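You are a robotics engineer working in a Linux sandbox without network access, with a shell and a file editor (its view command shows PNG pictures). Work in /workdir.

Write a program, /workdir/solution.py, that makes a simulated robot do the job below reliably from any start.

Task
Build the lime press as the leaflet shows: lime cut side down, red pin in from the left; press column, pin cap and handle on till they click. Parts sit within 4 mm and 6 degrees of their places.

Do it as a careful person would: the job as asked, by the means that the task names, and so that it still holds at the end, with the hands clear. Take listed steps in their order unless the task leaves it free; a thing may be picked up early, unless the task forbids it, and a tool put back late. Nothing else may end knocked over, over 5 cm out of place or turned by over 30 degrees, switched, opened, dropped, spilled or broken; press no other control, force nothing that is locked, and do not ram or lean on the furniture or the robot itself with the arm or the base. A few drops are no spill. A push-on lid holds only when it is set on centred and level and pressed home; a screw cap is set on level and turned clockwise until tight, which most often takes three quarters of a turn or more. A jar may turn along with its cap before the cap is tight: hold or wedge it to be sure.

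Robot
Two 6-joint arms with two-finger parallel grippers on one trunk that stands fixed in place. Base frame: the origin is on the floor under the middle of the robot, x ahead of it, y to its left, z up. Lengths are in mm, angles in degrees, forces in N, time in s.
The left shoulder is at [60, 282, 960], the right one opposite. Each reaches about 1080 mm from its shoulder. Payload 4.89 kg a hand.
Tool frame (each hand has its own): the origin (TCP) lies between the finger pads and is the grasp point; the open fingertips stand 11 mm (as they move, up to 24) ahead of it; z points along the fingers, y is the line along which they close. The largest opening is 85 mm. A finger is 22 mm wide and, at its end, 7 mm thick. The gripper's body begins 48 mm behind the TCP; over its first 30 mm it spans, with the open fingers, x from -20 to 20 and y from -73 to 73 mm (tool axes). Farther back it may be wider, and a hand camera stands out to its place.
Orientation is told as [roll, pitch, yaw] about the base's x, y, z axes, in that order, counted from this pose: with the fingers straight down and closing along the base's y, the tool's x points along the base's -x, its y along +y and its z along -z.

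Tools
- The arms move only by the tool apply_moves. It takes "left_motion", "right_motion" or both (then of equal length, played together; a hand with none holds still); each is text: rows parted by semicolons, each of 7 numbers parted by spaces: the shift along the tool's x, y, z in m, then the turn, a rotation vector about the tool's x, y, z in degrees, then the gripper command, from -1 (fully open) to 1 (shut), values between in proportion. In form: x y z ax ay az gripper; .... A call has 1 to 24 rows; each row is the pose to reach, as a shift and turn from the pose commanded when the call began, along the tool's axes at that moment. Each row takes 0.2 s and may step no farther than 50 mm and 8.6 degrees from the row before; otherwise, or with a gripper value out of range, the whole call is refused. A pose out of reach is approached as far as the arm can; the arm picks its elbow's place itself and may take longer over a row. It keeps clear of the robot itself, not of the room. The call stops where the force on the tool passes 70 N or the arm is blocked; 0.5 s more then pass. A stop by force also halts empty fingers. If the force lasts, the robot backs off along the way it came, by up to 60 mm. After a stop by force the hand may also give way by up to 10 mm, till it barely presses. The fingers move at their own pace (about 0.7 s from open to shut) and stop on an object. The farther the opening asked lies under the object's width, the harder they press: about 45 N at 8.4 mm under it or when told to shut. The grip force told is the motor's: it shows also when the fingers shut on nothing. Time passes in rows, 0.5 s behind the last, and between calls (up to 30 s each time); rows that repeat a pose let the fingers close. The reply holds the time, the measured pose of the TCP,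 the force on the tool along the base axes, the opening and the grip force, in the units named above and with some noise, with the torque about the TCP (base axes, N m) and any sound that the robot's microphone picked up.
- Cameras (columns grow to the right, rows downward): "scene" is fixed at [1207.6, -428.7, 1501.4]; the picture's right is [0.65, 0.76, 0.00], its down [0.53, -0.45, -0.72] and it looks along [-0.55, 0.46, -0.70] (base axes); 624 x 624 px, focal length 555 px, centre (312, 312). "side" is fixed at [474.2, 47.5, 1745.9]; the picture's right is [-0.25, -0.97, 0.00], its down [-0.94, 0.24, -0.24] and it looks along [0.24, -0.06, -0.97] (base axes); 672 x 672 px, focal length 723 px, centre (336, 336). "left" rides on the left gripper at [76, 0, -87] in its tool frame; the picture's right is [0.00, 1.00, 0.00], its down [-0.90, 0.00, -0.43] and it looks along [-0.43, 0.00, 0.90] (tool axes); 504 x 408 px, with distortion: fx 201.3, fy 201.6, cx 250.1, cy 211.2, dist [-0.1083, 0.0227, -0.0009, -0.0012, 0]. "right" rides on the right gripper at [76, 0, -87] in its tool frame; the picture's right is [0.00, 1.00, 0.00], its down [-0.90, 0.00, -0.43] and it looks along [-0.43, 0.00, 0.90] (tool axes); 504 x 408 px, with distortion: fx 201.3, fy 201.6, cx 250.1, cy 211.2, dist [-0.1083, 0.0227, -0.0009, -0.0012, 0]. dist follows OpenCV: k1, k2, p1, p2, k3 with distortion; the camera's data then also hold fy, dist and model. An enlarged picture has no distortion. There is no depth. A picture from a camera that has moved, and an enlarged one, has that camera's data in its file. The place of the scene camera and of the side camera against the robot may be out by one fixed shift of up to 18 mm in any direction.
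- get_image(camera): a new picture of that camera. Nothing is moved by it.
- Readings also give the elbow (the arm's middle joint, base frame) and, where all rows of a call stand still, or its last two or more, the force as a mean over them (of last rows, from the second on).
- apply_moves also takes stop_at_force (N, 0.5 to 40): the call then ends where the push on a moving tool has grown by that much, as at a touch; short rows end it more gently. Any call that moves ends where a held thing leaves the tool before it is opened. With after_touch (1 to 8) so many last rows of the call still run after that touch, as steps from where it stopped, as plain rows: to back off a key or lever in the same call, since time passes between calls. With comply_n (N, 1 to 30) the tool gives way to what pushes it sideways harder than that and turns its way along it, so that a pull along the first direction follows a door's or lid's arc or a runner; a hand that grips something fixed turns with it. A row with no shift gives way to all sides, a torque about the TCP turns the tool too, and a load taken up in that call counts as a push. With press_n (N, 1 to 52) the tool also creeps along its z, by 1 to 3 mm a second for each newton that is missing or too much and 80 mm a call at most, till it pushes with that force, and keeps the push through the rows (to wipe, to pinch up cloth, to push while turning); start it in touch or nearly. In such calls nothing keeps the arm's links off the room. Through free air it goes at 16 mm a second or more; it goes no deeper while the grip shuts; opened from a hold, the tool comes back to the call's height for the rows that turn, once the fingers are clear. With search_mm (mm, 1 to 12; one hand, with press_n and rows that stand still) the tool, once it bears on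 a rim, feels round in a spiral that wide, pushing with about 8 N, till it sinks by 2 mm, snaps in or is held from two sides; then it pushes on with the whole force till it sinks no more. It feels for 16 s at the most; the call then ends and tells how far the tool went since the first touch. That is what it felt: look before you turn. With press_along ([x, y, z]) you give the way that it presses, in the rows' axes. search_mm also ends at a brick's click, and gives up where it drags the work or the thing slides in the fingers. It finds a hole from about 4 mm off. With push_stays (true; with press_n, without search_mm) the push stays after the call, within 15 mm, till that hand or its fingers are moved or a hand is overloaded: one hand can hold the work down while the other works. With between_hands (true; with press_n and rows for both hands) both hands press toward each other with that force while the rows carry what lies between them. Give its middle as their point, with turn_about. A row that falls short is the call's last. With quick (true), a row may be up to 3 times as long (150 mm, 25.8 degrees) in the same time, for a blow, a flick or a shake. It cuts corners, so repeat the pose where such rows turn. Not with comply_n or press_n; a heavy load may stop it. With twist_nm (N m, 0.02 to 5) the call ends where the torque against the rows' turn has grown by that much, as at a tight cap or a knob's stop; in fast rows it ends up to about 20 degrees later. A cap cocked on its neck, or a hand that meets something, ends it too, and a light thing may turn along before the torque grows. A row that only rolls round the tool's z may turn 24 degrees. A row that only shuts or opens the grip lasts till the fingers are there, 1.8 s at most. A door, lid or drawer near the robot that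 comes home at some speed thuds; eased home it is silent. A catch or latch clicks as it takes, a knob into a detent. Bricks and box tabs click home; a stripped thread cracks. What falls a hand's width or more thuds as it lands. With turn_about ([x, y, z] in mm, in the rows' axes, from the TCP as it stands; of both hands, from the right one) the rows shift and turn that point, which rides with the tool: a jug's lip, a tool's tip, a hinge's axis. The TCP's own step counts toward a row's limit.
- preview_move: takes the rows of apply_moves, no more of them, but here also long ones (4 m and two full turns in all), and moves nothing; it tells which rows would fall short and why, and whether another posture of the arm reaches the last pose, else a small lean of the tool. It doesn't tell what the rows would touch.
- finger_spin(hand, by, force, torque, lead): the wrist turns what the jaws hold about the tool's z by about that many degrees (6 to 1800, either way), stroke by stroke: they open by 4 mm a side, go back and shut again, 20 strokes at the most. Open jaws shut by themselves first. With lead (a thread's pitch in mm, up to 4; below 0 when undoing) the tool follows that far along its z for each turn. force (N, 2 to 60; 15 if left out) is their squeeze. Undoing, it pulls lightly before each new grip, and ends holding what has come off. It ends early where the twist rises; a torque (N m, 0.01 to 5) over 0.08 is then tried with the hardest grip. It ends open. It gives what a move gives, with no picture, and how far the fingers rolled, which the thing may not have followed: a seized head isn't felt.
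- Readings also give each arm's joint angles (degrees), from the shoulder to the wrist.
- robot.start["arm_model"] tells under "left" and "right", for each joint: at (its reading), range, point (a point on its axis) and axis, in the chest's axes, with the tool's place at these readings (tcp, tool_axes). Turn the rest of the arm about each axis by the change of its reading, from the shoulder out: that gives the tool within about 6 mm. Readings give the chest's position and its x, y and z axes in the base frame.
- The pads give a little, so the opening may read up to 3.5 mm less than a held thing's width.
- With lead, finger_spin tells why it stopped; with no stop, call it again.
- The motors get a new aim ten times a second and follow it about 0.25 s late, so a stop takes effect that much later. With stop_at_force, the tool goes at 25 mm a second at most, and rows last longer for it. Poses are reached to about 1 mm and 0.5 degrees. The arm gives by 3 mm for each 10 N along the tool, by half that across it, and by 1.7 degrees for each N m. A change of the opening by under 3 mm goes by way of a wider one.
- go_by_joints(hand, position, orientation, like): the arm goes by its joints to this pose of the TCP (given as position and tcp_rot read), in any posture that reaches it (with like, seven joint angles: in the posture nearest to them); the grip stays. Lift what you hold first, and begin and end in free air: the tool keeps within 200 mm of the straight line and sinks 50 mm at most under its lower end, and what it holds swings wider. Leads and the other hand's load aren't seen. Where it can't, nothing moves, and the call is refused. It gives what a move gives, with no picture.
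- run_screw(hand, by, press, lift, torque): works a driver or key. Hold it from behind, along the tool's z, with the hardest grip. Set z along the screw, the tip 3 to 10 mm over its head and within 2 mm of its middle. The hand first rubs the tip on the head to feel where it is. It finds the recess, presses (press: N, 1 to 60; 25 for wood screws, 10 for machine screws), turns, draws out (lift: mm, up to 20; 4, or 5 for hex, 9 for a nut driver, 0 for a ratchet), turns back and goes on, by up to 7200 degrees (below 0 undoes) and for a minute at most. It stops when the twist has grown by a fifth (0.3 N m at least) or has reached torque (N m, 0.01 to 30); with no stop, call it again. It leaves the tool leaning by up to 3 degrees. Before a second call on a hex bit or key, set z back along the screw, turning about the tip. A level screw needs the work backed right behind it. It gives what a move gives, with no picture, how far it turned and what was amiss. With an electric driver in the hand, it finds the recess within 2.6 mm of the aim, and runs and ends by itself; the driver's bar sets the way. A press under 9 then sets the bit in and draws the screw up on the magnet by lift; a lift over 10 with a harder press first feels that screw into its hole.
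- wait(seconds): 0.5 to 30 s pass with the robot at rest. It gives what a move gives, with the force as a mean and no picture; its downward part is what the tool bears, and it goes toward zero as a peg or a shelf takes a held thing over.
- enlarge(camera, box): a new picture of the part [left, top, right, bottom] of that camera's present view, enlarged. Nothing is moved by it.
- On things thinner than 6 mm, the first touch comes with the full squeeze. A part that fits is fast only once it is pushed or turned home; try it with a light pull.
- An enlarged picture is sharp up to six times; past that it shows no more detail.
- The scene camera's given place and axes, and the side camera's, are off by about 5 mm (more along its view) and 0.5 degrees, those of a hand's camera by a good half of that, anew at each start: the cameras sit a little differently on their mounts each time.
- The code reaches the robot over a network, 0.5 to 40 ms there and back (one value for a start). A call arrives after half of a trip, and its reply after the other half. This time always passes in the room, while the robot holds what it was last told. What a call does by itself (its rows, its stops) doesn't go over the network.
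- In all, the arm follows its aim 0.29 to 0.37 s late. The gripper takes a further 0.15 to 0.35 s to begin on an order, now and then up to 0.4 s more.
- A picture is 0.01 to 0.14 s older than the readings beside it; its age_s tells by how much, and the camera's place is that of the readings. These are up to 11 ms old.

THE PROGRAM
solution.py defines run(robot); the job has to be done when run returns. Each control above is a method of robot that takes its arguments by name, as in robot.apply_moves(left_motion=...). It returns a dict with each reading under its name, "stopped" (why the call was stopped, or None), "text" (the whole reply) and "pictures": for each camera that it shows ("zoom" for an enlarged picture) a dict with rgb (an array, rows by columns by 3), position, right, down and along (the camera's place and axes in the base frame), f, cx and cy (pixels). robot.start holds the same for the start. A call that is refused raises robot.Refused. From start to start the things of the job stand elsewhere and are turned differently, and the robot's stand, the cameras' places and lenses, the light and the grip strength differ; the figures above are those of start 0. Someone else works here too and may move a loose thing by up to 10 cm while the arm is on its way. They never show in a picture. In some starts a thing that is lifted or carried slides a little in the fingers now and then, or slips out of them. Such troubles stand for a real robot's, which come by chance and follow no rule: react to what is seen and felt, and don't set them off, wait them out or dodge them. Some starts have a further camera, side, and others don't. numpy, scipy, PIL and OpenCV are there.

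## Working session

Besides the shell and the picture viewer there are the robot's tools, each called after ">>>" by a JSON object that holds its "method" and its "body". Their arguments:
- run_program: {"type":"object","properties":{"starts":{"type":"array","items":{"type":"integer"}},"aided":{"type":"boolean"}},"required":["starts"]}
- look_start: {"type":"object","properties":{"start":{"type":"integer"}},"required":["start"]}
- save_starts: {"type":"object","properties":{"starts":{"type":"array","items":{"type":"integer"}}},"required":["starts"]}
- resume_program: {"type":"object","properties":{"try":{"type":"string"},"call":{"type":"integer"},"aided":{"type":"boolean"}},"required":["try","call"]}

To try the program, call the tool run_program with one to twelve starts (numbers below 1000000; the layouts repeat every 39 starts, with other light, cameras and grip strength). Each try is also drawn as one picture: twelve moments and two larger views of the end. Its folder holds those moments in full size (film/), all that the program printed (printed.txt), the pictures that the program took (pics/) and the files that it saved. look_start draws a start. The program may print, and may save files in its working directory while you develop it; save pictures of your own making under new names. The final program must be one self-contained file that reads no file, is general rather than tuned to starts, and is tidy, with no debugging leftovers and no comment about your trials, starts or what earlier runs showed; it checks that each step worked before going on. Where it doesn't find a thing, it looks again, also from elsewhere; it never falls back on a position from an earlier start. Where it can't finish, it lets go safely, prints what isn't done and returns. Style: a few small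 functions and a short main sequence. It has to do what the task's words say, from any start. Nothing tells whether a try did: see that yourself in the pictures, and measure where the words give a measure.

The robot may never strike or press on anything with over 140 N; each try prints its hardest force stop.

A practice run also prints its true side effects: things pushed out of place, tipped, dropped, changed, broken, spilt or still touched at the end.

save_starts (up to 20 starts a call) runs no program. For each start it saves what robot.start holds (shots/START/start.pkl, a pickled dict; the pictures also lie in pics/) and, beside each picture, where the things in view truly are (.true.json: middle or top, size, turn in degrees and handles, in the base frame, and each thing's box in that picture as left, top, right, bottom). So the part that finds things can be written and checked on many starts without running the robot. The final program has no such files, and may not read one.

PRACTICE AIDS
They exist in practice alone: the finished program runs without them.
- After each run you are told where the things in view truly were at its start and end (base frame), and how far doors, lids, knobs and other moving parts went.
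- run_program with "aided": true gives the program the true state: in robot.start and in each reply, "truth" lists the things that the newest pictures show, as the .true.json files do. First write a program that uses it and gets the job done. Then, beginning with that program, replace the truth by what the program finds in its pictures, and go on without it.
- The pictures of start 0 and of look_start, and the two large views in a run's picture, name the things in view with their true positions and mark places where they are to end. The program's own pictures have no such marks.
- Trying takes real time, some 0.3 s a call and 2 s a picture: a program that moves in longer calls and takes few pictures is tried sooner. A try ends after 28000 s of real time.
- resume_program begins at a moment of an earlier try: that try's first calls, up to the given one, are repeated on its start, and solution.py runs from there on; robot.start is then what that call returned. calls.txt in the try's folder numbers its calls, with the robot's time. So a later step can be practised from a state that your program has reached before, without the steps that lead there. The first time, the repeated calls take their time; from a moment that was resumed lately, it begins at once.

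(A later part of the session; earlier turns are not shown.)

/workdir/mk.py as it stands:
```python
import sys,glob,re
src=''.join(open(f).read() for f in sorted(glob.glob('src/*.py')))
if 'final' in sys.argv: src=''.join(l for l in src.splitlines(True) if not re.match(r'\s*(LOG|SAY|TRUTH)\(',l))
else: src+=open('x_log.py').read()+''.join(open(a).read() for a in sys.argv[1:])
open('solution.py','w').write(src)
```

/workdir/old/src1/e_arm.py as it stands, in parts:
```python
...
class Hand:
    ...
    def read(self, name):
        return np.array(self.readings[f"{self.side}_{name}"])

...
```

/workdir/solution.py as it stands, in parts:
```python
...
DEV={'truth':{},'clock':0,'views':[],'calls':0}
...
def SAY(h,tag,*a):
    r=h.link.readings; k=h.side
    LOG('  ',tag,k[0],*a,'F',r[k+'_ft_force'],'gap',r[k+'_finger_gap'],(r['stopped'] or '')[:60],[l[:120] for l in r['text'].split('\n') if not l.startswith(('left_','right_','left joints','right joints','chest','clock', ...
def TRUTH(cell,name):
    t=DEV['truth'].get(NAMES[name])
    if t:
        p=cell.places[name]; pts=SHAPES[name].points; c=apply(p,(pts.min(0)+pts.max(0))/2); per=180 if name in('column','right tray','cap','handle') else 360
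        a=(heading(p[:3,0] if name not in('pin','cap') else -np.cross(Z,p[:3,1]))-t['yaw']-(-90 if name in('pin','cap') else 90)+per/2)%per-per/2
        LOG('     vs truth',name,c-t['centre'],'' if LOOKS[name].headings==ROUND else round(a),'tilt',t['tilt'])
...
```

```bash
cd /workdir && cp -r src old/src9 && cat src/b_shape.py src/c_fit.py
```

```text
# ---------------------------------------------------------------- shapes

def circle(sides=36):
    a = np.linspace(0, 2 * np.pi, sides, endpoint=False)
    return np.c_[np.cos(a), np.sin(a)]


SQUARE = np.array([(1., -1), (1, 1), (-1, 1), (-1, -1)])
ALONG_X, ALONG_Y = turn(Y, 90), turn(X, -90)


def rounded(half_x, half_y, radius):
    arcs = [np.radians(np.linspace(-90, 0, 7) + 90 * i) for i in range(4)]
    return np.vstack([corner * (half_x - radius, half_y - radius) + radius * np.c_[np.cos(a), np.sin(a)]
                      for corner, a in zip(SQUARE, arcs)])


def loft(outline, profile, place=np.eye(4)):
    """A surface as a grid of points: the outline at each (scale, height) of the profile."""
    return np.array([apply(place, np.c_[outline * s, np.full(len(outline), h)]) for s, h in profile])


def prism(outline, low, high, place=np.eye(4)):
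    middle = np.mean(outline, 0)
    return loft(outline - middle, [(0, low), (1, low), (1, high), (0, high)], place @ shift(*middle, 0))


def box(x, y, z):
    return prism(SQUARE * (np.ptp(x) / 2, np.ptp(y) / 2), *z, shift(np.mean(x), np.mean(y), 0))


def lathe(profile, place=np.eye(4)):
    return loft(circle(), profile, place)


def dome(radius, height, start=0):
    return [(radius * np.cos(a), height * np.sin(a)) for a in np.radians(np.arange(start, 91, 10))]


def scatter(triangle, spacing):
    a, b, c = triangle
    u, v = (g.reshape(-1, 1) for g in np.meshgrid(*[np.arange(0, 1, spacing / norm(p - a)) for p in (b, c)]))
    return (a + u * (b - a) + v * (c - a))[(u + v).ravel() <= 1]


class Shape:
    """Triangles, points along their edges with the normals of the faces to both sides, and a cloud of points."""

    def __init__(self, *grids, spacing=2.0):
        self.grids, triangles, edges = grids, [], []
        for g in grids:
            beside = np.roll(g, -1, 1)
            normal = np.cross(beside[1:] - g[:-1], g[1:] - beside[:-1])
            normal /= norm(normal, axis=2, keepdims=True) + 1e-9
            triangles += [np.stack([g[:-1], beside[:-1], g[1:]], 2), np.stack([beside[:-1], beside[1:], g[1:]], 2)]
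            rims = np.concatenate([-normal[:1], normal, -normal[-1:]])
            edges += [np.stack([g, beside, rims[:-1], rims[1:]], 2),
                      np.stack([g[:-1], g[1:], np.roll(normal, 1, 1), normal], 2)]
        triangles = np.concatenate([t.reshape(-1, 3, 3) for t in triangles])
        area = norm(np.cross(triangles[:, 1] - triangles[:, 0], triangles[:, 2] - triangles[:, 0]), axis=1)
        self.triangles = triangles[area > 1e-4]
        start, end, left, right = np.concatenate([e.reshape(-1, 4, 3) for e in edges]).transpose(1, 0, 2)
        length = norm(end - start, axis=1)
        count = np.where((length > 1e-3) & ((left * right).sum(1) < 0.99999), np.ceil(length / spacing), 0).astype(int)
        edge = np.repeat(np.arange(len(count)), count)
        along = np.concatenate([(np.arange(n) + 0.5) / n for n in count if n])
        self.points = start[edge] + along[:, None] * (end - start)[edge]
        self.tangents = (end - start)[edge] / length[edge, None]
        self.left, self.right = left[edge], right[edge]
        self.sharp = (self.left * self.right).sum(1) < 0.8
        self.middle, self.size = (self.points.min(0) + self.points.max(0)) / 2, np.ptp(self.points, axis=0).max()
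        large = self.triangles[area[area > 1e-4] > (3 * spacing) ** 2]
        cloud = np.vstack([self.points] + [scatter(t, 1.5 * spacing) for t in large])
        self.cloud = cloud[np.unique(cloud // (1.5 * spacing), axis=0, return_index=True)[1]]

    def edges(self, eye, screens, most):
        """At most so many points, with tangents, on the creases and outlines that are visible from the eye."""
        rays = eye - self.points
        a, b = (rays * self.left).sum(1) > 0, (rays * self.right).sum(1) > 0
        drawn = np.flatnonzero((a != b) | (self.sharp & a))
        drawn = drawn[::len(drawn) // most + 1]
        drawn = drawn[~hidden(self.points[drawn], eye, np.concatenate([self.triangles, screens]))]
        return self.points[drawn], self.tangents[drawn]


def hidden(points, eye, triangles):
    """Which points lie behind one of the triangles, as seen from the eye."""
    corners, rays = (triangles - eye).astype(np.float32), (points - eye).astype(np.float32)
    ahead = unit(rays.sum(0) + 1e-6)
    for across in (unit(np.cross(ahead, (0.6, 0.8, 0))), unit(np.cross(ahead, (-0.8, 0.6, 0)))):
        slopes = (rays @ across) / np.maximum(rays @ ahead, 1)
        for wall in (across - slopes.max(initial=0) * ahead, slopes.min(initial=0) * ahead - across):
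            corners = corners[((corners @ wall.astype(np.float32)) < 0).any(1)]
    u, v = corners[:, [1, 2, 0]], corners[:, [2, 0, 1]]
    sides = u[..., [1, 2, 0]] * v[..., [2, 0, 1]] - u[..., [2, 0, 1]] * v[..., [1, 2, 0]]
    volume = (corners[:, 0] * sides[:, 0]).sum(1)
    sides = sides[abs(volume) > 1e-3] / volume[abs(volume) > 1e-3, None, None]
    a, b, c = (rays @ sides[:, i].T for i in range(3))
    nearness = np.where((a >= 0) & (b >= 0) & (c >= 0), a + b + c, 0).max(1, initial=0)
    return nearness > 1 + 0.8 / norm(rays, axis=1)


# ---------------------------------------------------------------- pictures and edge fitting

class View:
    """An undistorted picture; mounts[camera] corrects its camera's given pose, and woods[camera] its colours."""

    def __init__(self, camera, picture, mounts, woods):
        self.camera, self.mounts, self.woods, self.rgb = camera, mounts, woods, picture["rgb"]
        self.screens = np.zeros((0, 3, 3))
        axes = Rotation.from_matrix(np.c_[picture["right"], picture["down"], picture["along"]])
        self.given = frame(axes.as_matrix(), picture["position"])
        self.f, self.centre = picture["f"], np.array([picture["cx"], picture["cy"]]) - 0.5
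        self.fields, self.edges, self.corrected = {}, {}, {}
        self.tone, self.level = (cv2.GaussianBlur(self.rgb.astype(np.float32), (0, 0), blur) for blur in (1, 4))

    @property
    def pose(self):
        mount = tuple(self.mounts[self.camera])
        if mount not in self.corrected:
            self.corrected[mount] = self.given @ nudge(mount)
        return self.corrected[mount]

    def project(self, points):
        local = apply(inv(self.pose), points)
        return self.f * local[..., :2] / np.maximum(local[..., 2:], 1) + self.centre

    def covers(self, pixels, margin=2):
        return ((pixels >= margin) & (pixels < np.array(self.rgb.shape[1::-1]) - 1 - margin)).all(-1)

    def outline(self, shape, pose, most=1200):
        """The shape's visible edge points (own frame), their pixels and the edges' normals in the picture."""
        back, key = inv(pose), (shape, most)
        if key not in self.edges or (abs(back @ self.edges[key][0] - np.eye(4)) > (0.03, 0.03, 0.03, 2)).any():
            self.edges[key] = pose, shape.edges(apply(back, self.pose[:3, 3]), apply(back, self.screens), most)
        points, tangents = self.edges[key][1]
        pixels = self.project(apply(pose, points))
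        along = self.project(apply(pose, points + tangents)) - pixels
        length = norm(along, axis=1)
        keep = self.covers(pixels) & (length > 0.25 * self.scale(pose))
        return points[keep], pixels[keep], (along[:, ::-1] * (1, -1))[keep] / length[keep, None]

    def scale(self, pose):
        """Pixels per mm at that place."""
        return self.f / max(apply(inv(self.pose), pose[:3, 3])[2], 50)

    def edge_field(self, blur):
        """Thin edges as vectors of twice their direction, smeared over so many pixels."""
        if blur not in self.fields:
            dx, dy = (cv2.Sobel(self.tone, -1, *d) / (4 * self.level + 100) for d in ((1, 0), (0, 1)))
            double = np.dstack([(dx * dx - dy * dy).sum(2), (2 * dx * dy).sum(2)])
            power = norm(double, axis=2)
            half = np.arctan2(double[..., 1], double[..., 0]) / 2
            grid, across = np.dstack(np.indices(power.shape)[::-1]), np.dstack([np.cos(half), np.sin(half)])
            crest = (power >= sample(power, grid + across)) & (power >= sample(power, grid - across))
            thin = double * (crest / (power + EDGE_CONTRAST ** 2))[..., None]
            self.fields[blur] = cv2.GaussianBlur(thin, (0, 0), blur) * blur * 2.5
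        return self.fields[blur]

    def tints(self):
        """The logarithms of green over red, of blue over red and of red."""
        logs = np.log(self.tone + 4)
        return np.dstack([logs[..., 1:] - logs[..., :1], logs[..., 0]])

    def coloured(self, colour):
        """Where the picture shows that colour, judged against the wood of the table."""
        key = colour, *self.woods[self.camera]
        if key not in self.fields:
            tints = self.tints() - (*self.woods[self.camera], 0)
            wood = tints[norm(tints[..., :2], axis=2) < 0.12]
            tints -= np.median(wood, 0) if len(wood) > 5000 else (0, 0, np.median(tints[..., 2]))
            self.fields[key] = COLOURS[colour](*np.moveaxis(tints, 2, 0)).astype(np.float32)
        return self.fields[key]

    def nearest_edges(self, pixels, normals, reach):
        """How far along each normal the likeliest edge lies (px), and how sure that edge is (0 to 1)."""
        steps = np.arange(-np.ceil(reach) - 2, np.ceil(reach) + 3)
        line = pixels[:, None] + steps[:, None] * normals[:, None]
        aside = 1.5 * (normals[:, ::-1] * (1, -1))[:, None]
        tone = sum(sample(self.tone, line + k * aside) for k in (-1, 0, 1)) / 3
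        slope = norm((tone[:, 2:] - tone[:, :-2]) / (sample(self.level, pixels[:, None]) + 25), axis=2)
        before, here, after = slope[:, :-2], slope[:, 1:-1], slope[:, 2:]
        sure = np.where((here > before) & (here >= after), here ** 2 / (here ** 2 + EDGE_CONTRAST ** 2), 0)
        where = steps[2:-2] + 0.5 * (before - after) / np.minimum(before - 2 * here + after, -1e-6)
        best = np.arange(len(pixels)), (sure * np.exp(-(steps[2:-2] / reach) ** 2)).argmax(1)
        return np.where(sure[best] > 0, where[best], 0), sure[best]


class Imprint:
    """A shape's edges just where one view shows them; later views from the same side tell how it has moved since."""

    def __init__(self, shape, pose, view):
        points, pixels, normals = view.outline(shape, pose)
        miss, sure = view.nearest_edges(pixels, normals, view.scale(pose))
        to_camera = inv(view.pose) @ pose
        offsets = normals * miss[:, None] * apply(to_camera, points)[:, 2:] / view.f
        self.points = (points + offsets @ to_camera[:2, :3])[sure > 0.3]
        self.tangents = (normals[:, ::-1] * (1, -1) @ to_camera[:2, :3])[sure > 0.3]

    def edges(self, eye, screens, most):
        return self.points, self.tangents


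def sample(image, pixels):
    grid = pixels.astype(np.float32)
    return cv2.remap(image, grid[..., 0], grid[..., 1], cv2.INTER_LINEAR, borderMode=cv2.BORDER_REPLICATE)


def motion_terms(levers, pulls):
    """How a measure with these gradients changes as its points shift (per mm) and turn (per degree)."""
    return np.c_[pulls, np.radians(np.cross(levers, pulls))]


def edge_equations(view, shape, pose, reach):
    """Per edge point: its miss (mm), its weight, and the miss's slopes by the pose and by the camera's mount."""
    points, pixels, normals = view.outline(shape, pose)
    if not len(points):
        return np.zeros(0), np.zeros(0), np.zeros((0, 6)), np.zeros((0, 6))
    scale, to_camera = view.scale(pose), inv(view.pose) @ pose
    reach = max(reach * scale, 2.0)
    miss, sure = view.nearest_edges(pixels, normals, reach)
    local = apply(to_camera, points)
    pulls = np.c_[normals, -(normals * local[:, :2]).sum(1) / local[:, 2]] * view.f / local[:, 2:] / scale
    weight = sure / (1 + (miss / (0.4 * reach)) ** 2)
    return miss / scale, weight, motion_terms(points, pulls @ to_camera[:3, :3]), -motion_terms(local, pulls)


def fit_together(shapes, guesses, spreads, views, reaches, cameras=()):
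    """The poses that lay the shapes' edges on those in their views; the cameras' mounts are adjusted too.

    A spread tells how far (mm, degrees, own axes) the guess may be off.
    """
    poses, mounts = list(guesses), views[0][0].mounts
    prior = 1 / np.maximum(np.concatenate([*spreads, *[MOUNT_SPREAD] * len(cameras)]), 1e-3) ** 2
    for reach in reaches:
        off = np.concatenate([-difference(*pair) for pair in zip(poses, guesses)] + [mounts[c] for c in cameras])
        lhs, rhs = np.diag(prior), -prior * off
        for i, shape in enumerate(shapes):
            for view in views[i]:
                miss, weight, by_pose, by_mount = edge_equations(view, shape, poses[i], reach)
                slopes = np.hstack([by_pose * (i == k) for k in range(len(shapes))]
                                   + [by_mount * (view.camera == c) for c in cameras])
                weighted = slopes.T * weight / EDGE_NOISE ** 2
                lhs, rhs = lhs + weighted @ slopes, rhs + weighted @ miss
        steps = np.linalg.solve(lhs, rhs).reshape(-1, 6)
        poses = [pose @ nudge(step) for pose, step in zip(poses, steps)]
        for camera, step in zip(cameras, steps[len(shapes):]):
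            mounts[camera] += step
    return poses


def fit(shape, guess, views, spread, reaches=(4, 3, 2, 1.5, 1, 0.7, 0.7)):
    return fit_together([shape], [guess], [spread], [views], reaches)[0]


def edge_scores(shape, pose, views, shifts, grain):
    """For each shift (n x 3, base frame) of the pose, roughly how well the views show the shape's edges there."""
    total, count = np.zeros(len(shifts)), 20
    for view in views:
        points, _, normals = view.outline(shape, pose, 200)
        if len(points):
            points, (nx, ny) = apply(pose, points), normals.T
            field = view.edge_field(max(1, round(0.7 * grain * view.scale(pose))))
            found = sample(field, view.project(points + shifts[:, None]))
            total += np.minimum(found[..., 0] * (nx * nx - ny * ny) + found[..., 1] * 2 * nx * ny, 1).sum(1)
            count += len(points)
    return total / count


def search(shape, guesses, views, shifts, grain, spread):
    """The best fit near any of the guessed poses under any of the shifts, which lie grain mm apart."""
    scores = np.array([edge_scores(shape, guess, views, shifts, grain) for guess in guesses])
    likeliest = np.argsort(-scores.max(1))[:3]
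    fits = [fit(shape, shift(shifts[scores[i].argmax()]) @ guesses[i], views, spread) for i in likeliest]
    return max(fits, key=lambda pose: agreement(shape, pose, views))


def lattice(u, v, reach, grain):
    """Shifts that cover a disc in the plane of u and v."""
    steps = np.arange(-(reach // grain), reach // grain + 1) * grain
    return np.array([a * u + b * v for a in steps for b in steps if np.hypot(a, b) <= reach])


def edge_support(shape, pose, views, reach=1.0):
    """For each of the shape's visible edge points, how well the views show it where the pose puts it (0 to 1)."""
    return np.concatenate([edge_equations(view, shape, pose, reach)[1] for view in views])


def agreement(shape, pose, views, reach=1.0):
    weights = edge_support(shape, pose, views, reach)
    return weights.sum() / max(len(weights), 20)


MOUNT_SPREAD = np.array([2.5, 2.5, 5.0, 0.3, 0.3, 0.3])
EDGE_NOISE = 2.5
EDGE_CONTRAST = 0.12

WOOD = (-0.3, -0.76)
COLOURS = {  # by a view's tints, each less the wood's
    "wood": lambda g, b, r: (abs(g) < 0.08) & (abs(b) < 0.2),
    "paper": lambda g, b, r: (g > 0.2) | (b > 0.45),
    "beige": lambda g, b, r: (abs(g - 0.145) < 0.075) & (abs(b - 0.31) < 0.14),
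    "grey": lambda g, b, r: (abs(g - 0.27) < 0.14) & (b > 0.47) & (r > -1),
    "black": lambda g, b, r: (abs(g - 0.25) < 0.2) & (b > 0.35) & (r < -0.7),
    "green": lambda g, b, r: (g > 0.42) | (abs(g - 0.29) < 0.05) & (abs(b - 0.38) < 0.1) & (r > -0.3),  # or lime flesh
    "yellow": lambda g, b, r: (abs(g) < 0.25) & (b < -0.55),
    "red": lambda g, b, r: 0.4 * b - g > 0.28,
    "brown": lambda g, b, r: abs(0.4 * b - g - 0.2) < 0.12,
}
```

```bash
cd /workdir && cat > lint.py <<'EOF'
import ast,re,collections,builtins
src=open('solution.py').read(); L=src.splitlines()
print(len(L),'lines; long:',[i+1 for i,l in enumerate(L) if len(l)>120])
tree=ast.parse(src); words=collections.Counter(re.findall(r'\w+',src))
defs=set()
for n in ast.walk(tree):
    if isinstance(n,(ast.FunctionDef,ast.ClassDef)): defs.add(n.name)
    if isinstance(n,ast.Name) and isinstance(n.ctx,ast.Store): defs.add(n.id)
    if isinstance(n,ast.Attribute) and isinstance(n.ctx,ast.Store): defs.add(n.attr)
    if isinstance(n,ast.alias): defs.add((n.asname or n.name))
    if isinstance(n,ast.arg): defs.add(n.arg)
    if isinstance(n,ast.ExceptHandler) and n.name: defs.add(n.name)
print('used once:',[d for d in defs if words[d]<2])
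print('undefined:',{n.id for n in ast.walk(tree) if isinstance(n,ast.Name) and n.id not in defs and not hasattr(builtins,n.id)})
for f in ast.walk(tree):
    if isinstance(f,ast.FunctionDef):
        st={n.id for n in ast.walk(f) if isinstance(n,ast.Name) and isinstance(n.ctx,ast.Store)}|{a.arg for a in f.args.args}
        ld={n.id for n in ast.walk(f) if isinstance(n,ast.Name) and isinstance(n.ctx,ast.Load)}
        if st-ld-{'_','self'}: print('unused in',f.name,st-ld-{'_','self'})
print('longest:',sorted(((f.end_lineno-f.lineno+1,f.name) for f in ast.walk(tree) if isinstance(f,ast.FunctionDef)),reverse=True)[:8])
print('leftovers:',re.findall(r'LOG|SAY|TRUTH|truth|open\(|pickle|DEV',src))
EOF
python3 mk.py final && python3 lint.py && python3 -c "import solution"; grep -n "#" solution.py | grep -v "# ------" | cut -c1-170
```

```text
1916 lines; long: []
used once: ['run']
undefined: set()
unused in edges {'most', 'eye', 'screens'}
longest: [(28, 'plan_relay'), (26, '__init__'), (25, 'push_home'), (25, 'find_fallen'), (22, 'fit_together'), (19, 'slide_base'), (19, 'candidates'), (18, 'play')]
leftovers: []
382:COLOURS = {  # by a view's tints, each less the wood's
388:    "green": lambda g, b, r: (g > 0.42) | (abs(g - 0.29) < 0.05) & (abs(b - 0.38) < 0.1) & (r > -0.3),  # or lime flesh
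395:# Each part's axes are those of the built press: x from the handle to the column, y to the left, z up.
430:TELLTALES = {  # edges that tell one end from the other (holes or a bore), and how well a true one shows at the least
439:    tip: tuple  # where the fingertips go, in the part's axes
447:    place: tuple  # in the parent's axes
448:    way: np.ndarray  # that the part goes in
449:    stroke: float  # from how far off it has to come straight
450:    force: float = 8  # the hardest push
451:    fall: float = 0  # how far over its place the fingers have to leave it
466:PINCHES = {  # lines across which a part can be taken however it lies: their direction, the width, and their middles
482:PUSHES = {  # from where the fingertips push on a part that is in
486:WRENCHES = {  # turn the base this way or that: one open finger in its socket, the other beside its flank
488:HOOK = Grip((-12, 0, 13), 0, (0,), range(20, 51, 5))  # draws it: shut fingers pressed into its round hollow
490:JOINTS = {  # in the leaflet's order
601:    pose: np.ndarray  # of the tool, in the part's axes
603:    spare: float = 13  # how much wider the fingers open for it
635:        self.load = self.hold = self.width = None  # what it carries: its name, pose in the tool frame and width
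636:        self.imprint = None  # how the load looked when it was taken
748:    heart: tuple  # a point in the midst of that colour
749:    extent: tuple  # how far the colour goes from there, along the thing's x and y
750:    headings: range  # in which it may stand, as far as they look different
852:    if name == "leaflet":  # its print is all edges, so its colour has to do
941:ROOM = 12  # mm kept free round a travelling hand
964:        self.places = {}  # the poses of the things at rest
965:        self.sources = {}  # where the parts lay when they were taken
966:        self.last_seen = {}  # where the things were that have to be looked for
967:        self.failed = []  # the tool's poses in which it did not get hold of a part
1066:    part: np.ndarray  # the twin of the part's pose that the grasp is meant for
1067:    stopover: np.ndarray = None  # the tool's pose in which it sets the part down, unless it takes it to its seat
1074:    path: list = ()  # of the base
1161:                for cant in (0,) if width > 7 else (0, -12, 12):  # a rim can be pinched a little askew
1197:    costs[falls > (25 if name == "lime" else 3)] = np.inf  # to tip onto its cut side, the lime has to fall a little
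1319:SURE = 0.3  # the agreement from which a fit is believed
1451:            if LOOKS[other].colour == LOOKS[name].colour:  # the one may have been taken for the other
1533:    swing = name != "lime"  # whose outline does not show a tilt
1653:    if name in cell.last_seen:  # it may have turned over
1873:    if not workable(cell.places["base"]) and plan_slide(cell).cost > 15:  # something is in its way
```

>>> {"method": "run_program", "body": {"starts": [390,391,392,393,396,397,399,400,403,405,406,417]}}

```text
start 390: the program ran to its end; ended at 748 s after 426 calls; force stops 0; side effects: none; picture: runs/046_start390/film.png
truly, at the start (base frame, mm): press base middle [803.0, 11.0, 749.0], turned -101.0 degrees; juice beaker middle [814.0, -309.0, 766.0], turned -137.0 degrees; ring bracket middle [732.0, 260.0, 762.0], turned 98.0 degrees; press funnel middle [952.0, 211.0, 756.0], turned -95.0 degrees; press strainer middle [706.0, -361.0, 748.0], turned -83.0 degrees; key lime half middle [635.0, -40.0, 751.0], turned -61.0 degrees; press lever middle [801.0, -125.0, 759.0], turned -90.0 degrees; pivot pin middle [702.0, 161.0, 756.0], turned 90.0 degrees; press column middle [638.0, 41.0, 812.0], turned 52.0 degrees; pin cap middle [674.0, -135.0, 756.0], turned 92.0 degrees; lever handle middle [702.0, -185.0, 757.0], turned -90.0 degrees; left press parts tray middle [762.0, 210.0, 754.0], turned -90.0 degrees; right press parts tray middle [762.0, -180.0, 748.0], turned -90.0 degrees
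truly, at the end (base frame, mm): press base middle [803.0, 11.0, 749.0], turned -101.0 degrees; juice beaker middle [784.0, 15.0, 778.0], turned -116.0 degrees; ring bracket middle [814.0, 9.0, 838.0], turned -101.0 degrees; press funnel middle [783.0, 14.0, 826.0], turned -90.0 degrees; press strainer middle [783.0, 14.0, 843.0], turned -32.0 degrees; key lime half middle [784.0, 14.0, 857.0], turned -55.0 degrees; press lever middle [801.0, 11.0, 873.0], turned -101.0 degrees; pivot pin middle [857.0, 2.0, 878.0], turned -18.0 degrees; press column middle [857.0, 1.0, 818.0], turned 79.0 degrees; pin cap middle [853.0, -22.0, 879.0], turned 179.0 degrees; lever handle middle [724.0, 25.0, 875.0], turned -101.0 degrees
Trouble: the handle has slipped from the right hand.
The press is built.

start 391: the program ran to its end; ended at 809 s after 433 calls; force stops 0; side effects: none; picture: runs/046_start391/film.png
truly, at the start (base frame, mm): press base middle [762.0, -88.0, 749.0], turned 76.0 degrees; juice beaker middle [563.0, -418.0, 766.0], turned -17.0 degrees; ring bracket middle [832.0, 270.0, 757.0], turned 81.0 degrees; press funnel middle [780.0, 152.0, 762.0], turned -90.0 degrees; press strainer middle [618.0, -90.0, 748.0], turned -21.0 degrees; key lime half middle [634.0, -338.0, 756.0], turned -90.0 degrees; press lever middle [751.0, -225.0, 759.0], turned -90.0 degrees; pivot pin middle [652.0, 61.0, 756.0], turned 90.0 degrees; press column middle [879.0, 91.0, 812.0], turned -176.0 degrees; pin cap middle [624.0, -235.0, 756.0], turned 90.0 degrees; lever handle middle [652.0, -285.0, 757.0], turned -90.0 degrees; right press parts tray middle [712.0, -280.0, 748.0], turned -90.0 degrees; left press parts tray middle [712.0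, 110.0, 754.0], turned -90.0 degrees
truly, at the end (base frame, mm): press base middle [761.0, -81.0, 749.0], turned -91.0 degrees; juice beaker middle [742.0, -81.0, 778.0], turned -4.0 degrees; ring bracket middle [773.0, -81.0, 838.0], turned -92.0 degrees; press funnel middle [741.0, -79.0, 826.0], turned -92.0 degrees; press strainer middle [741.0, -79.0, 843.0], turned 3.0 degrees; key lime half middle [742.0, -79.0, 857.0], turned -19.0 degrees; press lever middle [760.0, -80.0, 873.0], turned -92.0 degrees; pivot pin middle [817.0, -80.0, 878.0], turned -151.0 degrees; press column middle [816.0, -82.0, 818.0], turned -92.0 degrees; pin cap middle [816.0, -105.0, 879.0], turned -173.0 degrees; lever handle middle [682.0, -77.0, 875.0], turned -92.0 degrees
Trouble: the fingers missed the strainer.
The press is built.

start 392: the program ran to its end; ended at 571 s after 326 calls; force stops 0; side effects: none; picture: runs/046_start392/film.png
truly, at the start (base frame, mm): press base middle [764.0, -50.0, 749.0], turned -92.0 degrees; juice beaker middle [769.0, -276.0, 771.0], turned 104.0 degrees; ring bracket middle [664.0, 200.0, 762.0], turned -90.0 degrees; press funnel middle [780.0, 202.0, 762.0], turned -90.0 degrees; press strainer middle [601.0, -396.0, 748.0], turned 99.0 degrees; key lime half middle [725.0, -404.0, 751.0], turned -75.0 degrees; press lever middle [751.0, -175.0, 759.0], turned -90.0 degrees; pivot pin middle [652.0, 111.0, 756.0], turned 90.0 degrees; press column middle [771.0, 302.0, 812.0], turned -7.0 degrees; pin cap middle [624.0, -185.0, 756.0], turned 96.0 degrees; lever handle middle [652.0, -235.0, 757.0], turned -90.0 degrees; right press parts tray middle [712.0, -230.0, 748.0], turned -90.0 degrees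; left press parts tray middle [712.0, 160.0, 754.0], turned -90.0 degrees
truly, at the end (base frame, mm): press base middle [764.0, -50.0, 749.0], turned -92.0 degrees; juice beaker middle [743.0, -50.0, 778.0], turned 118.0 degrees; ring bracket middle [775.0, -51.0, 838.0], turned -92.0 degrees; press funnel middle [744.0, -49.0, 826.0], turned -123.0 degrees; press strainer middle [745.0, -50.0, 843.0], turned 126.0 degrees; key lime half middle [745.0, -50.0, 857.0], turned -49.0 degrees; press lever middle [763.0, -50.0, 873.0], turned -92.0 degrees; pivot pin middle [819.0, -50.0, 879.0], turned -165.0 degrees; press column middle [819.0, -52.0, 818.0], turned -92.0 degrees; pin cap middle [819.0, -75.0, 879.0], turned -8.0 degrees; lever handle middle [685.0, -47.0, 875.0], turned -92.0 degrees
The press is built.

start 393: the program ran to its end; ended at 808 s after 440 calls; force stops 0; side effects: none; picture: runs/046_start393/film.png
truly, at the start (base frame, mm): press base middle [874.0, -32.0, 749.0], turned 75.0 degrees; juice beaker middle [1051.0, -295.0, 766.0], turned 129.0 degrees; ring bracket middle [814.0, 200.0, 762.0], turned -90.0 degrees; press funnel middle [1027.0, 51.0, 756.0], turned 102.0 degrees; press strainer middle [795.0, -399.0, 748.0], turned -95.0 degrees; key lime half middle [1034.0, -190.0, 751.0], turned 46.0 degrees; press lever middle [901.0, -175.0, 759.0], turned -90.0 degrees; pivot pin middle [802.0, 111.0, 756.0], turned 90.0 degrees; press column middle [738.0, 14.0, 812.0], turned -169.0 degrees; pin cap middle [774.0, -185.0, 756.0], turned 92.0 degrees; lever handle middle [802.0, -235.0, 757.0], turned -90.0 degrees; left press parts tray middle [862.0, 160.0, 754.0], turned -90.0 degrees
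truly, at the end (base frame, mm): press base middle [794.0, -33.0, 749.0], turned -91.0 degrees; juice beaker middle [775.0, -33.0, 778.0], turned 127.0 degrees; ring bracket middle [806.0, -33.0, 838.0], turned -90.0 degrees; press funnel middle [774.0, -33.0, 826.0], turned 117.0 degrees; press strainer middle [774.0, -32.0, 843.0], turned -66.0 degrees; key lime half middle [775.0, -33.0, 857.0], turned 74.0 degrees; press lever middle [793.0, -33.0, 873.0], turned -91.0 degrees; pivot pin middle [850.0, -32.0, 879.0], turned -175.0 degrees; press column middle [849.0, -34.0, 818.0], turned -90.0 degrees; pin cap middle [850.0, -57.0, 879.0], turned -179.0 degrees; lever handle middle [715.0, -32.0, 875.0], turned -91.0 degrees
The press is built.

start 396: the program ran to its end; ended at 561 s after 338 calls; force stops 0; side effects: none; picture: runs/046_start396/film.png
truly, at the start (base frame, mm): press base middle [748.0, -5.0, 749.0], turned -92.0 degrees; juice beaker middle [844.0, -225.0, 771.0], turned -90.0 degrees; ring bracket middle [714.0, 250.0, 762.0], turned -90.0 degrees; press funnel middle [839.0, 132.0, 763.0], turned 64.0 degrees; press strainer middle [916.0, 13.0, 748.0], turned 107.0 degrees; key lime half middle [777.0, -362.0, 751.0], turned -24.0 degrees; press lever middle [801.0, -125.0, 759.0], turned -90.0 degrees; pivot pin middle [702.0, 161.0, 756.0], turned 90.0 degrees; press column middle [919.0, 160.0, 812.0], turned -58.0 degrees; pin cap middle [674.0, -135.0, 756.0], turned 97.0 degrees; lever handle middle [702.0, -185.0, 757.0], turned -90.0 degrees; right press parts tray middle [762.0, -180.0, 748.0], turned -90.0 degrees; left press parts tray middle [762.0, 210.0, 754.0], turned -90.0 degrees
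truly, at the end (base frame, mm): press base middle [748.0, -5.0, 749.0], turned -92.0 degrees; juice beaker middle [727.0, -4.0, 778.0], turned -93.0 degrees; ring bracket middle [759.0, -6.0, 838.0], turned -92.0 degrees; press funnel middle [727.0, -4.0, 826.0], turned 62.0 degrees; press strainer middle [727.0, -4.0, 843.0], turned 135.0 degrees; key lime half middle [728.0, -4.0, 857.0], turned -26.0 degrees; press lever middle [746.0, -5.0, 873.0], turned -93.0 degrees; pivot pin middle [803.0, -5.0, 878.0], turned -129.0 degrees; press column middle [803.0, -7.0, 818.0], turned -92.0 degrees; pin cap middle [802.0, -30.0, 878.0], turned -42.0 degrees; lever handle middle [668.0, -1.0, 875.0], turned -93.0 degrees
The press is built.

start 397: the program ran to its end; ended at 2020 s after 869 calls; force stops 0; side effects: none; picture: runs/046_start397/film.png
truly, at the start (base frame, mm): press base middle [673.0, -31.0, 749.0], turned -102.0 degrees; juice beaker middle [812.0, -358.0, 766.0], turned -70.0 degrees; ring bracket middle [773.0, 308.0, 757.0], turned 88.0 degrees; press funnel middle [610.0, 332.0, 756.0], turned 24.0 degrees; press strainer middle [593.0, -292.0, 753.0], turned 176.0 degrees; key lime half middle [621.0, -413.0, 751.0], turned -44.0 degrees; press lever middle [701.0, -175.0, 759.0], turned -90.0 degrees; pivot pin middle [602.0, 111.0, 756.0], turned 90.0 degrees; press column middle [807.0, 221.0, 812.0], turned -90.0 degrees; pin cap middle [574.0, -185.0, 756.0], turned 89.0 degrees; lever handle middle [602.0, -235.0, 757.0], turned -90.0 degrees; left press parts tray middle [662.0, 160.0, 754.0], turned -90.0 degrees; right press parts tray middle [662.0, -230.0, 748.0], turned -90.0 degrees
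truly, at the end (base frame, mm): press base middle [671.0, -37.0, 749.0], turned -104.0 degrees; juice beaker middle [812.0, -358.0, 766.0], turned -70.0 degrees; ring bracket middle [773.0, 308.0, 757.0], turned 88.0 degrees; press funnel middle [610.0, 332.0, 756.0], turned 24.0 degrees; press strainer middle [593.0, -292.0, 753.0], turned 176.0 degrees; key lime half middle [621.0, -413.0, 751.0], turned -44.0 degrees; press lever middle [701.0, -175.0, 759.0], turned -90.0 degrees; pivot pin middle [602.0, 111.0, 756.0], turned 95.0 degrees; press column middle [884.0, 228.0, 759.0], turned -83.0 degrees; pin cap middle [574.0, -185.0, 756.0], turned 89.0 degrees; lever handle middle [602.0, -235.0, 757.0], turned -90.0 degrees
Trouble: the column did not go home.
Trouble: the base was not where it had been.
Trouble: the column could not be made out from close by.
Trouble: the column could not be made out from close by.
Trouble: the column could not be made out from close by.
Stopped: too many attempts. Not done: column, beaker, bracket, funnel, strainer, lime, lever, pin, cap, handle

start 399: the program ran to its end; ended at 587 s after 347 calls; force stops 0; side effects: none; picture: runs/046_start399/film.png
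truly, at the start (base frame, mm): press base middle [810.0, 7.0, 749.0], turned -85.0 degrees; juice beaker middle [973.0, -183.0, 766.0], turned -4.0 degrees; ring bracket middle [831.0, 219.0, 762.0], turned 2.0 degrees; press funnel middle [923.0, 189.0, 763.0], turned -15.0 degrees; press strainer middle [880.0, -344.0, 748.0], turned 110.0 degrees; key lime half middle [799.0, -380.0, 751.0], turned -118.0 degrees; press lever middle [851.0, -125.0, 759.0], turned -90.0 degrees; pivot pin middle [753.0, 160.0, 756.0], turned 91.0 degrees; press column middle [964.0, -43.0, 812.0], turned -176.0 degrees; pin cap middle [724.0, -135.0, 756.0], turned 92.0 degrees; lever handle middle [752.0, -185.0, 757.0], turned -90.0 degrees; left press parts tray middle [811.0, 211.0, 754.0], turned -88.0 degrees; right press parts tray middle [812.0, -180.0, 748.0], turned -90.0 degrees
truly, at the end (base frame, mm): press base middle [810.0, 7.0, 749.0], turned -85.0 degrees; juice beaker middle [790.0, 6.0, 778.0], turned 1.0 degrees; ring bracket middle [822.0, 9.0, 838.0], turned -85.0 degrees; press funnel middle [791.0, 7.0, 826.0], turned -25.0 degrees; press strainer middle [790.0, 7.0, 843.0], turned 130.0 degrees; key lime half middle [791.0, 7.0, 857.0], turned -52.0 degrees; press lever middle [808.0, 8.0, 873.0], turned -86.0 degrees; pivot pin middle [865.0, 14.0, 878.0], turned -152.0 degrees; press column middle [865.0, 12.0, 818.0], turned -85.0 degrees; pin cap middle [867.0, -11.0, 878.0], turned 3.0 degrees; lever handle middle [730.0, 2.0, 875.0], turned -86.0 degrees
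The press is built.

start 400: the program ran to its end; ended at 718 s after 407 calls; force stops 0; side effects: none; picture: runs/046_start400/film.png
truly, at the start (base frame, mm): press base middle [794.0, 15.0, 749.0], turned -99.0 degrees; juice beaker middle [836.0, -241.0, 771.0], turned -173.0 degrees; ring bracket middle [814.0, 250.0, 762.0], turned -90.0 degrees; press funnel middle [883.0, 343.0, 757.0], turned 166.0 degrees; press strainer middle [1016.0, -298.0, 748.0], turned -82.0 degrees; key lime half middle [822.0, -364.0, 751.0], turned 16.0 degrees; press lever middle [901.0, -125.0, 759.0], turned -90.0 degrees; pivot pin middle [802.0, 161.0, 756.0], turned 90.0 degrees; press column middle [847.0, 166.0, 817.0], turned -178.0 degrees; pin cap middle [774.0, -135.0, 756.0], turned 90.0 degrees; lever handle middle [802.0, -185.0, 757.0], turned -90.0 degrees; left press parts tray middle [862.0, 210.0, 754.0], turned -90.0 degrees; right press parts tray middle [862.0, -180.0, 748.0], turned -90.0 degrees
truly, at the end (base frame, mm): press base middle [794.0, 15.0, 749.0], turned -99.0 degrees; juice beaker middle [775.0, 18.0, 778.0], turned -155.0 degrees; ring bracket middle [805.0, 13.0, 838.0], turned -99.0 degrees; press funnel middle [775.0, 18.0, 826.0], turned 48.0 degrees; press strainer middle [775.0, 18.0, 843.0], turned -76.0 degrees; key lime half middle [775.0, 19.0, 857.0], turned 81.0 degrees; press lever middle [792.0, 16.0, 873.0], turned -99.0 degrees; pivot pin middle [849.0, 8.0, 878.0], turned -13.0 degrees; press column middle [848.0, 6.0, 818.0], turned -99.0 degrees; pin cap middle [844.0, -17.0, 878.0], turned -11.0 degrees; lever handle middle [715.0, 28.0, 875.0], turned -99.0 degrees
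Trouble: the fingers missed the beaker.
The press is built.

start 403: the program ran to its end; ended at 722 s after 407 calls; force stops 0; side effects: none; picture: runs/046_start403/film.png
truly, at the start (base frame, mm): press base middle [832.0, 7.0, 749.0], turned -80.0 degrees; juice beaker middle [834.0, -218.0, 771.0], turned 75.0 degrees; ring bracket middle [764.0, 250.0, 762.0], turned -90.0 degrees; press funnel middle [970.0, 281.0, 756.0], turned 75.0 degrees; press strainer middle [851.0, -354.0, 748.0], turned -49.0 degrees; key lime half middle [694.0, 13.0, 751.0], turned -82.0 degrees; press lever middle [851.0, -125.0, 759.0], turned -90.0 degrees; pivot pin middle [752.0, 161.0, 756.0], turned 90.0 degrees; press column middle [802.0, 350.0, 812.0], turned -93.0 degrees; pin cap middle [724.0, -135.0, 756.0], turned 93.0 degrees; lever handle middle [752.0, -185.0, 757.0], turned -90.0 degrees; left press parts tray middle [812.0, 210.0, 754.0], turned -90.0 degrees; right press parts tray middle [812.0, -180.0, 748.0], turned -90.0 degrees
truly, at the end (base frame, mm): press base middle [832.0, 7.0, 749.0], turned -80.0 degrees; juice beaker middle [812.0, 4.0, 778.0], turned 81.0 degrees; ring bracket middle [843.0, 9.0, 838.0], turned -80.0 degrees; press funnel middle [812.0, 3.0, 826.0], turned 69.0 degrees; press strainer middle [812.0, 3.0, 843.0], turned -16.0 degrees; key lime half middle [813.0, 3.0, 857.0], turned -74.0 degrees; press lever middle [830.0, 7.0, 873.0], turned -80.0 degrees; pivot pin middle [886.0, 18.0, 879.0], turned -143.0 degrees; press column middle [886.0, 17.0, 818.0], turned -80.0 degrees; pin cap middle [890.0, -6.0, 879.0], turned 5.0 degrees; lever handle middle [753.0, -6.0, 875.0], turned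 -80.0 degrees
Trouble: the fingers missed the strainer.
The press is built.

start 405: the program ran to its end; ended at 669 s after 393 calls; force stops 0; side effects: none; picture: runs/046_start405/film.png
truly, at the start (base frame, mm): press base middle [747.0, 29.0, 749.0], turned -97.0 degrees; juice beaker middle [584.0, -330.0, 766.0], turned 121.0 degrees; ring bracket middle [664.0, 250.0, 762.0], turned -90.0 degrees; press funnel middle [600.0, 28.0, 756.0], turned 160.0 degrees; press strainer middle [833.0, -308.0, 748.0], turned -121.0 degrees; key lime half middle [736.0, -336.0, 751.0], turned 94.0 degrees; press lever middle [751.0, -125.0, 759.0], turned -91.0 degrees; pivot pin middle [652.0, 161.0, 756.0], turned 90.0 degrees; press column middle [874.0, 195.0, 812.0], turned -17.0 degrees; pin cap middle [624.0, -135.0, 756.0], turned 92.0 degrees; lever handle middle [652.0, -185.0, 757.0], turned -90.0 degrees; left press parts tray middle [712.0, 210.0, 754.0], turned -90.0 degrees; right press parts tray middle [712.0, -180.0, 748.0], turned -90.0 degrees
truly, at the end (base frame, mm): press base middle [747.0, 29.0, 749.0], turned -97.0 degrees; juice beaker middle [727.0, 31.0, 778.0], turned 145.0 degrees; ring bracket middle [759.0, 27.0, 838.0], turned -96.0 degrees; press funnel middle [727.0, 30.0, 826.0], turned 138.0 degrees; press strainer middle [727.0, 31.0, 843.0], turned -52.0 degrees; key lime half middle [728.0, 30.0, 857.0], turned 131.0 degrees; press lever middle [745.0, 28.0, 873.0], turned -96.0 degrees; pivot pin middle [802.0, 24.0, 878.0], turned -116.0 degrees; press column middle [802.0, 22.0, 818.0], turned -96.0 degrees; pin cap middle [799.0, -1.0, 879.0], turned -38.0 degrees; lever handle middle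 [667.0, 35.0, 875.0], turned -96.0 degrees
Trouble: the fingers missed the funnel.
The press is built.

start 406: the program ran to its end; ended at 691 s after 382 calls; force stops 0; side effects: none; picture: runs/046_start406/film.png
truly, at the start (base frame, mm): press base middle [783.0, 25.0, 749.0], turned -95.0 degrees; juice beaker middle [799.0, -337.0, 766.0], turned 8.0 degrees; ring bracket middle [714.0, 250.0, 762.0], turned -90.0 degrees; press funnel middle [874.0, 364.0, 756.0], turned -17.0 degrees; press strainer middle [720.0, -248.0, 753.0], turned -127.0 degrees; key lime half middle [629.0, -314.0, 751.0], turned -17.0 degrees; press lever middle [801.0, -125.0, 759.0], turned -90.0 degrees; pivot pin middle [702.0, 161.0, 756.0], turned 90.0 degrees; press column middle [630.0, 88.0, 812.0], turned -144.0 degrees; pin cap middle [674.0, -135.0, 756.0], turned 89.0 degrees; lever handle middle [702.0, -185.0, 757.0], turned -90.0 degrees; right press parts tray middle [762.0, -180.0, 748.0], turned -90.0 degrees; left press parts tray middle [762.0, 210.0, 754.0], turned -90.0 degrees
truly, at the end (base frame, mm): press base middle [783.0, 25.0, 749.0], turned -95.0 degrees; juice beaker middle [763.0, 26.0, 778.0], turned 3.0 degrees; ring bracket middle [794.0, 24.0, 838.0], turned -96.0 degrees; press funnel middle [763.0, 27.0, 826.0], turned -38.0 degrees; press strainer middle [763.0, 26.0, 843.0], turned -177.0 degrees; key lime half middle [764.0, 26.0, 857.0], turned -112.0 degrees; press lever middle [781.0, 25.0, 873.0], turned -95.0 degrees; pivot pin middle [838.0, 22.0, 878.0], turned -127.0 degrees; press column middle [838.0, 20.0, 818.0], turned -96.0 degrees; pin cap middle [836.0, -3.0, 879.0], turned -127.0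 degrees; lever handle middle [703.0, 32.0, 875.0], turned -95.0 degrees
The press is built.

start 417: the program ran to its end; ended at 648 s after 381 calls; force stops 0; side effects: none; picture: runs/046_start417/film.png
truly, at the start (base frame, mm): press base middle [963.0, -28.0, 749.0], turned -77.0 degrees; juice beaker middle [896.0, -379.0, 766.0], turned -1.0 degrees; ring bracket middle [814.0, 200.0, 762.0], turned -90.0 degrees; press funnel middle [801.0, 13.0, 756.0], turned 131.0 degrees; press strainer middle [741.0, -94.0, 748.0], turned 163.0 degrees; key lime half middle [932.0, -267.0, 756.0], turned 169.0 degrees; press lever middle [901.0, -175.0, 759.0], turned -90.0 degrees; pivot pin middle [802.0, 111.0, 756.0], turned 90.0 degrees; press column middle [884.0, 92.0, 817.0], turned 121.0 degrees; pin cap middle [774.0, -185.0, 756.0], turned 95.0 degrees; lever handle middle [802.0, -235.0, 757.0], turned -90.0 degrees; left press parts tray middle [862.0, 160.0, 754.0], turned -90.0 degrees; right press parts tray middle [862.0, -230.0, 748.0], turned -90.0 degrees
truly, at the end (base frame, mm): press base middle [929.0, -34.0, 749.0], turned -77.0 degrees; juice beaker middle [909.0, -38.0, 778.0], turned 27.0 degrees; ring bracket middle [940.0, -31.0, 838.0], turned -77.0 degrees; press funnel middle [909.0, -38.0, 826.0], turned 143.0 degrees; press strainer middle [908.0, -37.0, 843.0], turned -133.0 degrees; key lime half middle [909.0, -37.0, 857.0], turned -148.0 degrees; press lever middle [927.0, -34.0, 873.0], turned -78.0 degrees; pivot pin middle [982.0, -20.0, 878.0], turned 12.0 degrees; press column middle [982.0, -21.0, 818.0], turned 103.0 degrees; pin cap middle [988.0, -44.0, 878.0], turned 13.0 degrees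; lever handle middle [850.0, -50.0, 875.0], turned -78.0 degrees
The press is built.
```

View /workdir/runs/046_start397/film.png

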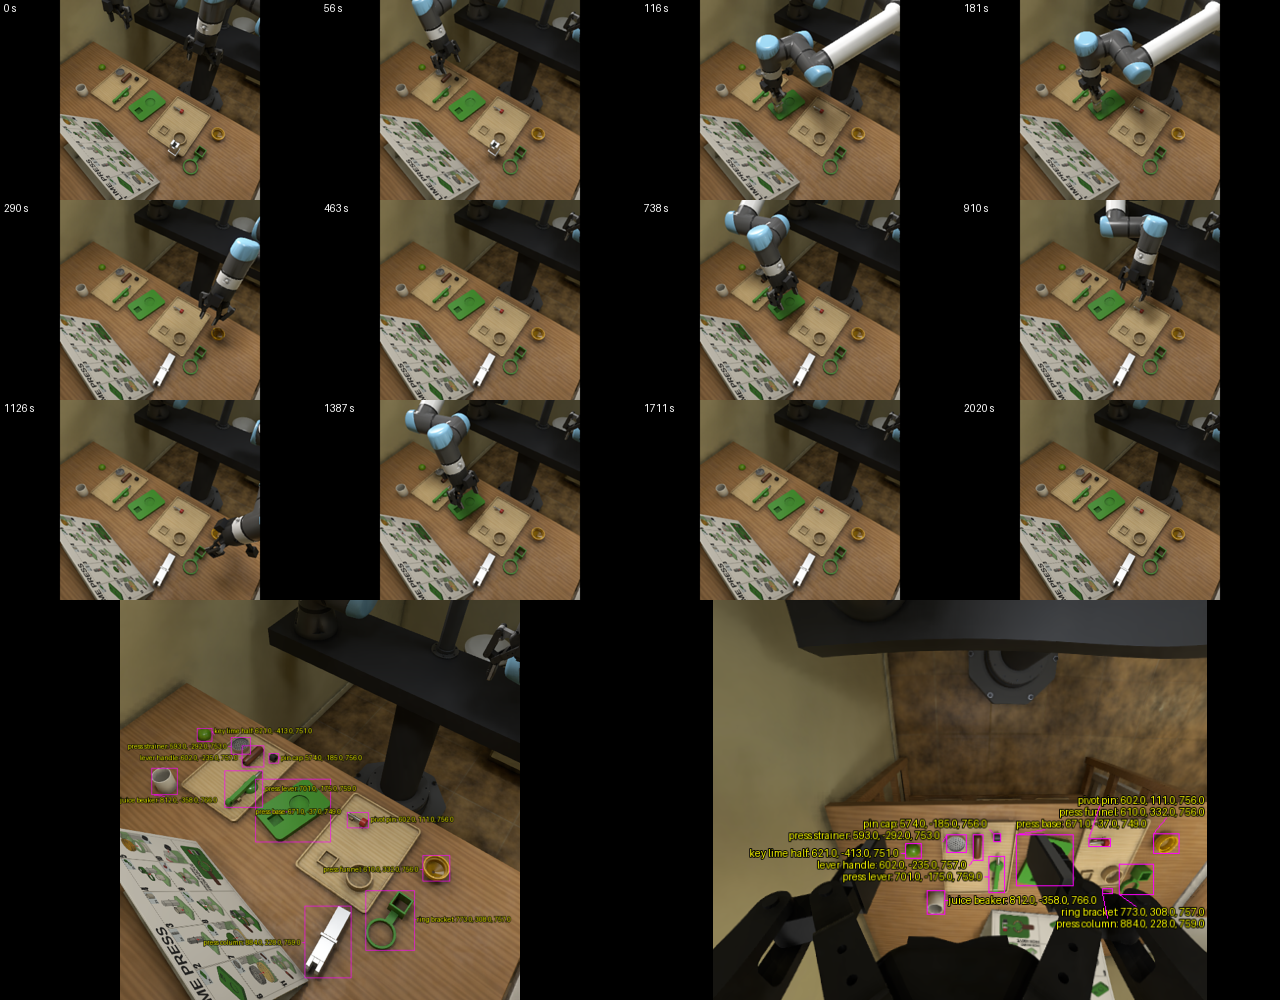

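```bash
cd /workdir && cp solution.py old/final_046.py && ls runs/046_start397/pics | grep -c png; ls runs/046_start397/pics | head -100 | tr '\n' ' '; ls runs/046_start397/film; sed -n 38,175p runs/046_start397/calls.txt | awk '{printf "%s:%s:%s ", $1,$2,substr($4,1,1)}'
```

```text
377
000_left.json 000_left.png 000_right.json 000_right.png 000_scene.json 000_scene.png 000_side.json 000_side.png 003_zoom.json 003_zoom.png 004_zoom.json 004_zoom.png 005_zoom.json 005_zoom.png 006_zoom.json 006_zoom.png 010_zoom.json 010_zoom.png 011_zoom.json 011_zoom.png 012_zoom.json 012_zoom.png 013_zoom.json 013_zoom.png 017_zoom.json 017_zoom.png 018_zoom.json 018_zoom.png 019_zoom.json 019_zoom.png 020_zoom.json 020_zoom.png 026_zoom.json 026_zoom.png 028_zoom.json 028_zoom.png 031_zoom.json 031_zoom.png 033_zoom.json 033_zoom.png 036_zoom.json 036_zoom.png 040_zoom.json 040_zoom.png 043_zoom.json 043_zoom.png 045_zoom.json 045_zoom.png 048_zoom.json 048_zoom.png 050_zoom.json 050_zoom.png 054_zoom.json 054_zoom.png 057_zoom.json 057_zoom.png 059_zoom.json 059_zoom.png 062_zoom.json 062_zoom.png 064_zoom.json 064_zoom.png 069_zoom.json 069_zoom.png 073_zoom.json 073_zoom.png 133_zoom.json 133_zoom.png 135_zoom.json 135_zoom.png 139_zoom.json 139_zoom.png 140_zoom.json 140_zoom.png 141_zoom.json 141_zoom.png 142_zoom.json 142_zoom.png 145_zoom.json 145_zoom.png 146_zoom.json 146_zoom.png 147_zoom.json 147_zoom.png 148_zoom.json 148_zoom.png 152_zoom.json 152_zoom.png 153_zoom.json 153_zoom.png 154_zoom.json 154_zoom.png 155_zoom.json 155_zoom.png 169_zoom.json 169_zoom.png 171_zoom.json 171_zoom.png 174_zoom.json 174_zoom.png 00_0s.png
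01_56s.png
02_116s.png
03_181s.png
04_290s.png
05_463s.png
06_738s.png
07_910s.png
08_1126s.png
09_1387s.png
10_1711s.png
11_2020s.png
38:64.4:a 39:64.4:e 40:67.2:a 41:67.3:e 42:78.1:a 43:82.2:a 44:82.2:e 45:84.4:a 46:84.5:e 47:87.5:a 48:87.6:e 49:89.8:a 50:89.8:e 51:92.8:a 52:92.8:e 53:94.1:a 54:96.8:a 55:98.2:a 56:98.2:e 57:99.7:a 58:103.8:a 59:103.8:e 60:105.2:a 61:106.2:a 62:107.4:a 63:109.6:a 64:111.3:a 65:112.9:a 66:114.5:a 67:116.2:a 68:117.8:a 69:119.5:a 70:121.1:a 71:122.8:a 72:124.4:a 73:126.0:a 74:127.7:a 75:129.3:a 76:131.0:a 77:132.6:a 78:134.2:a 79:135.9:a 80:137.5:a 81:139.2:a 82:140.8:a 83:142.4:a 84:144.1:a 85:145.7:a 86:147.4:a 87:149.0:a 88:150.7:a 89:152.3:a 90:153.9:a 91:155.6:a 92:157.2:a 93:158.8:a 94:160.5:a 95:162.1:a 96:163.8:a 97:165.4:a 98:167.1:a 99:168.7:a 100:170.3:a 101:172.0:a 102:173.6:a 103:175.9:a 104:178.1:a 105:179.3:a 106:180.4:a 107:181.4:a 108:183.7:a 109:183.7:e 110:186.4:a 111:186.4:e 112:191.7:a 113:194.8:a 114:194.8:e 115:194.8:e 116:194.8:e 117:194.8:e 118:197.7:a 119:200.2:a 120:200.2:e 121:200.2:e 122:200.2:e 123:200.2:e 124:203.3:a 125:205.8:a 126:205.8:e 127:205.8:e 128:205.8:e 129:205.9:e 130:211.3:a 131:213.0:a 132:217.2:a 133:218.8:a 134:224.4:a 135:226.0:a 136:227.7:a 137:229.1:a 138:230.8:a 139:231.8:a 140:234.3:a 141:234.3:e 142:238.3:a 143:238.4:e 144:242.4:a 145:242.4:e 146:246.5:a 147:246.5:e 148:249.4:a 149:249.4:e 150:254.3:a 151:258.4:a 152:258.4:e 153:262.5:a 154:262.5:e 155:266.6:a 156:266.6:e 157:270.6:a 158:270.7:e 159:273.5:a 160:273.5:e 161:286.3:a 162:289.5:a 163:289.6:e 164:293.6:a 165:293.6:e 166:297.7:a 167:297.7:e 168:301.8:a 169:301.8:e 170:304.7:a 171:304.7:e 172:309.6:a 173:313.7:a 174:313.7:e 175:317.8:a 
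```

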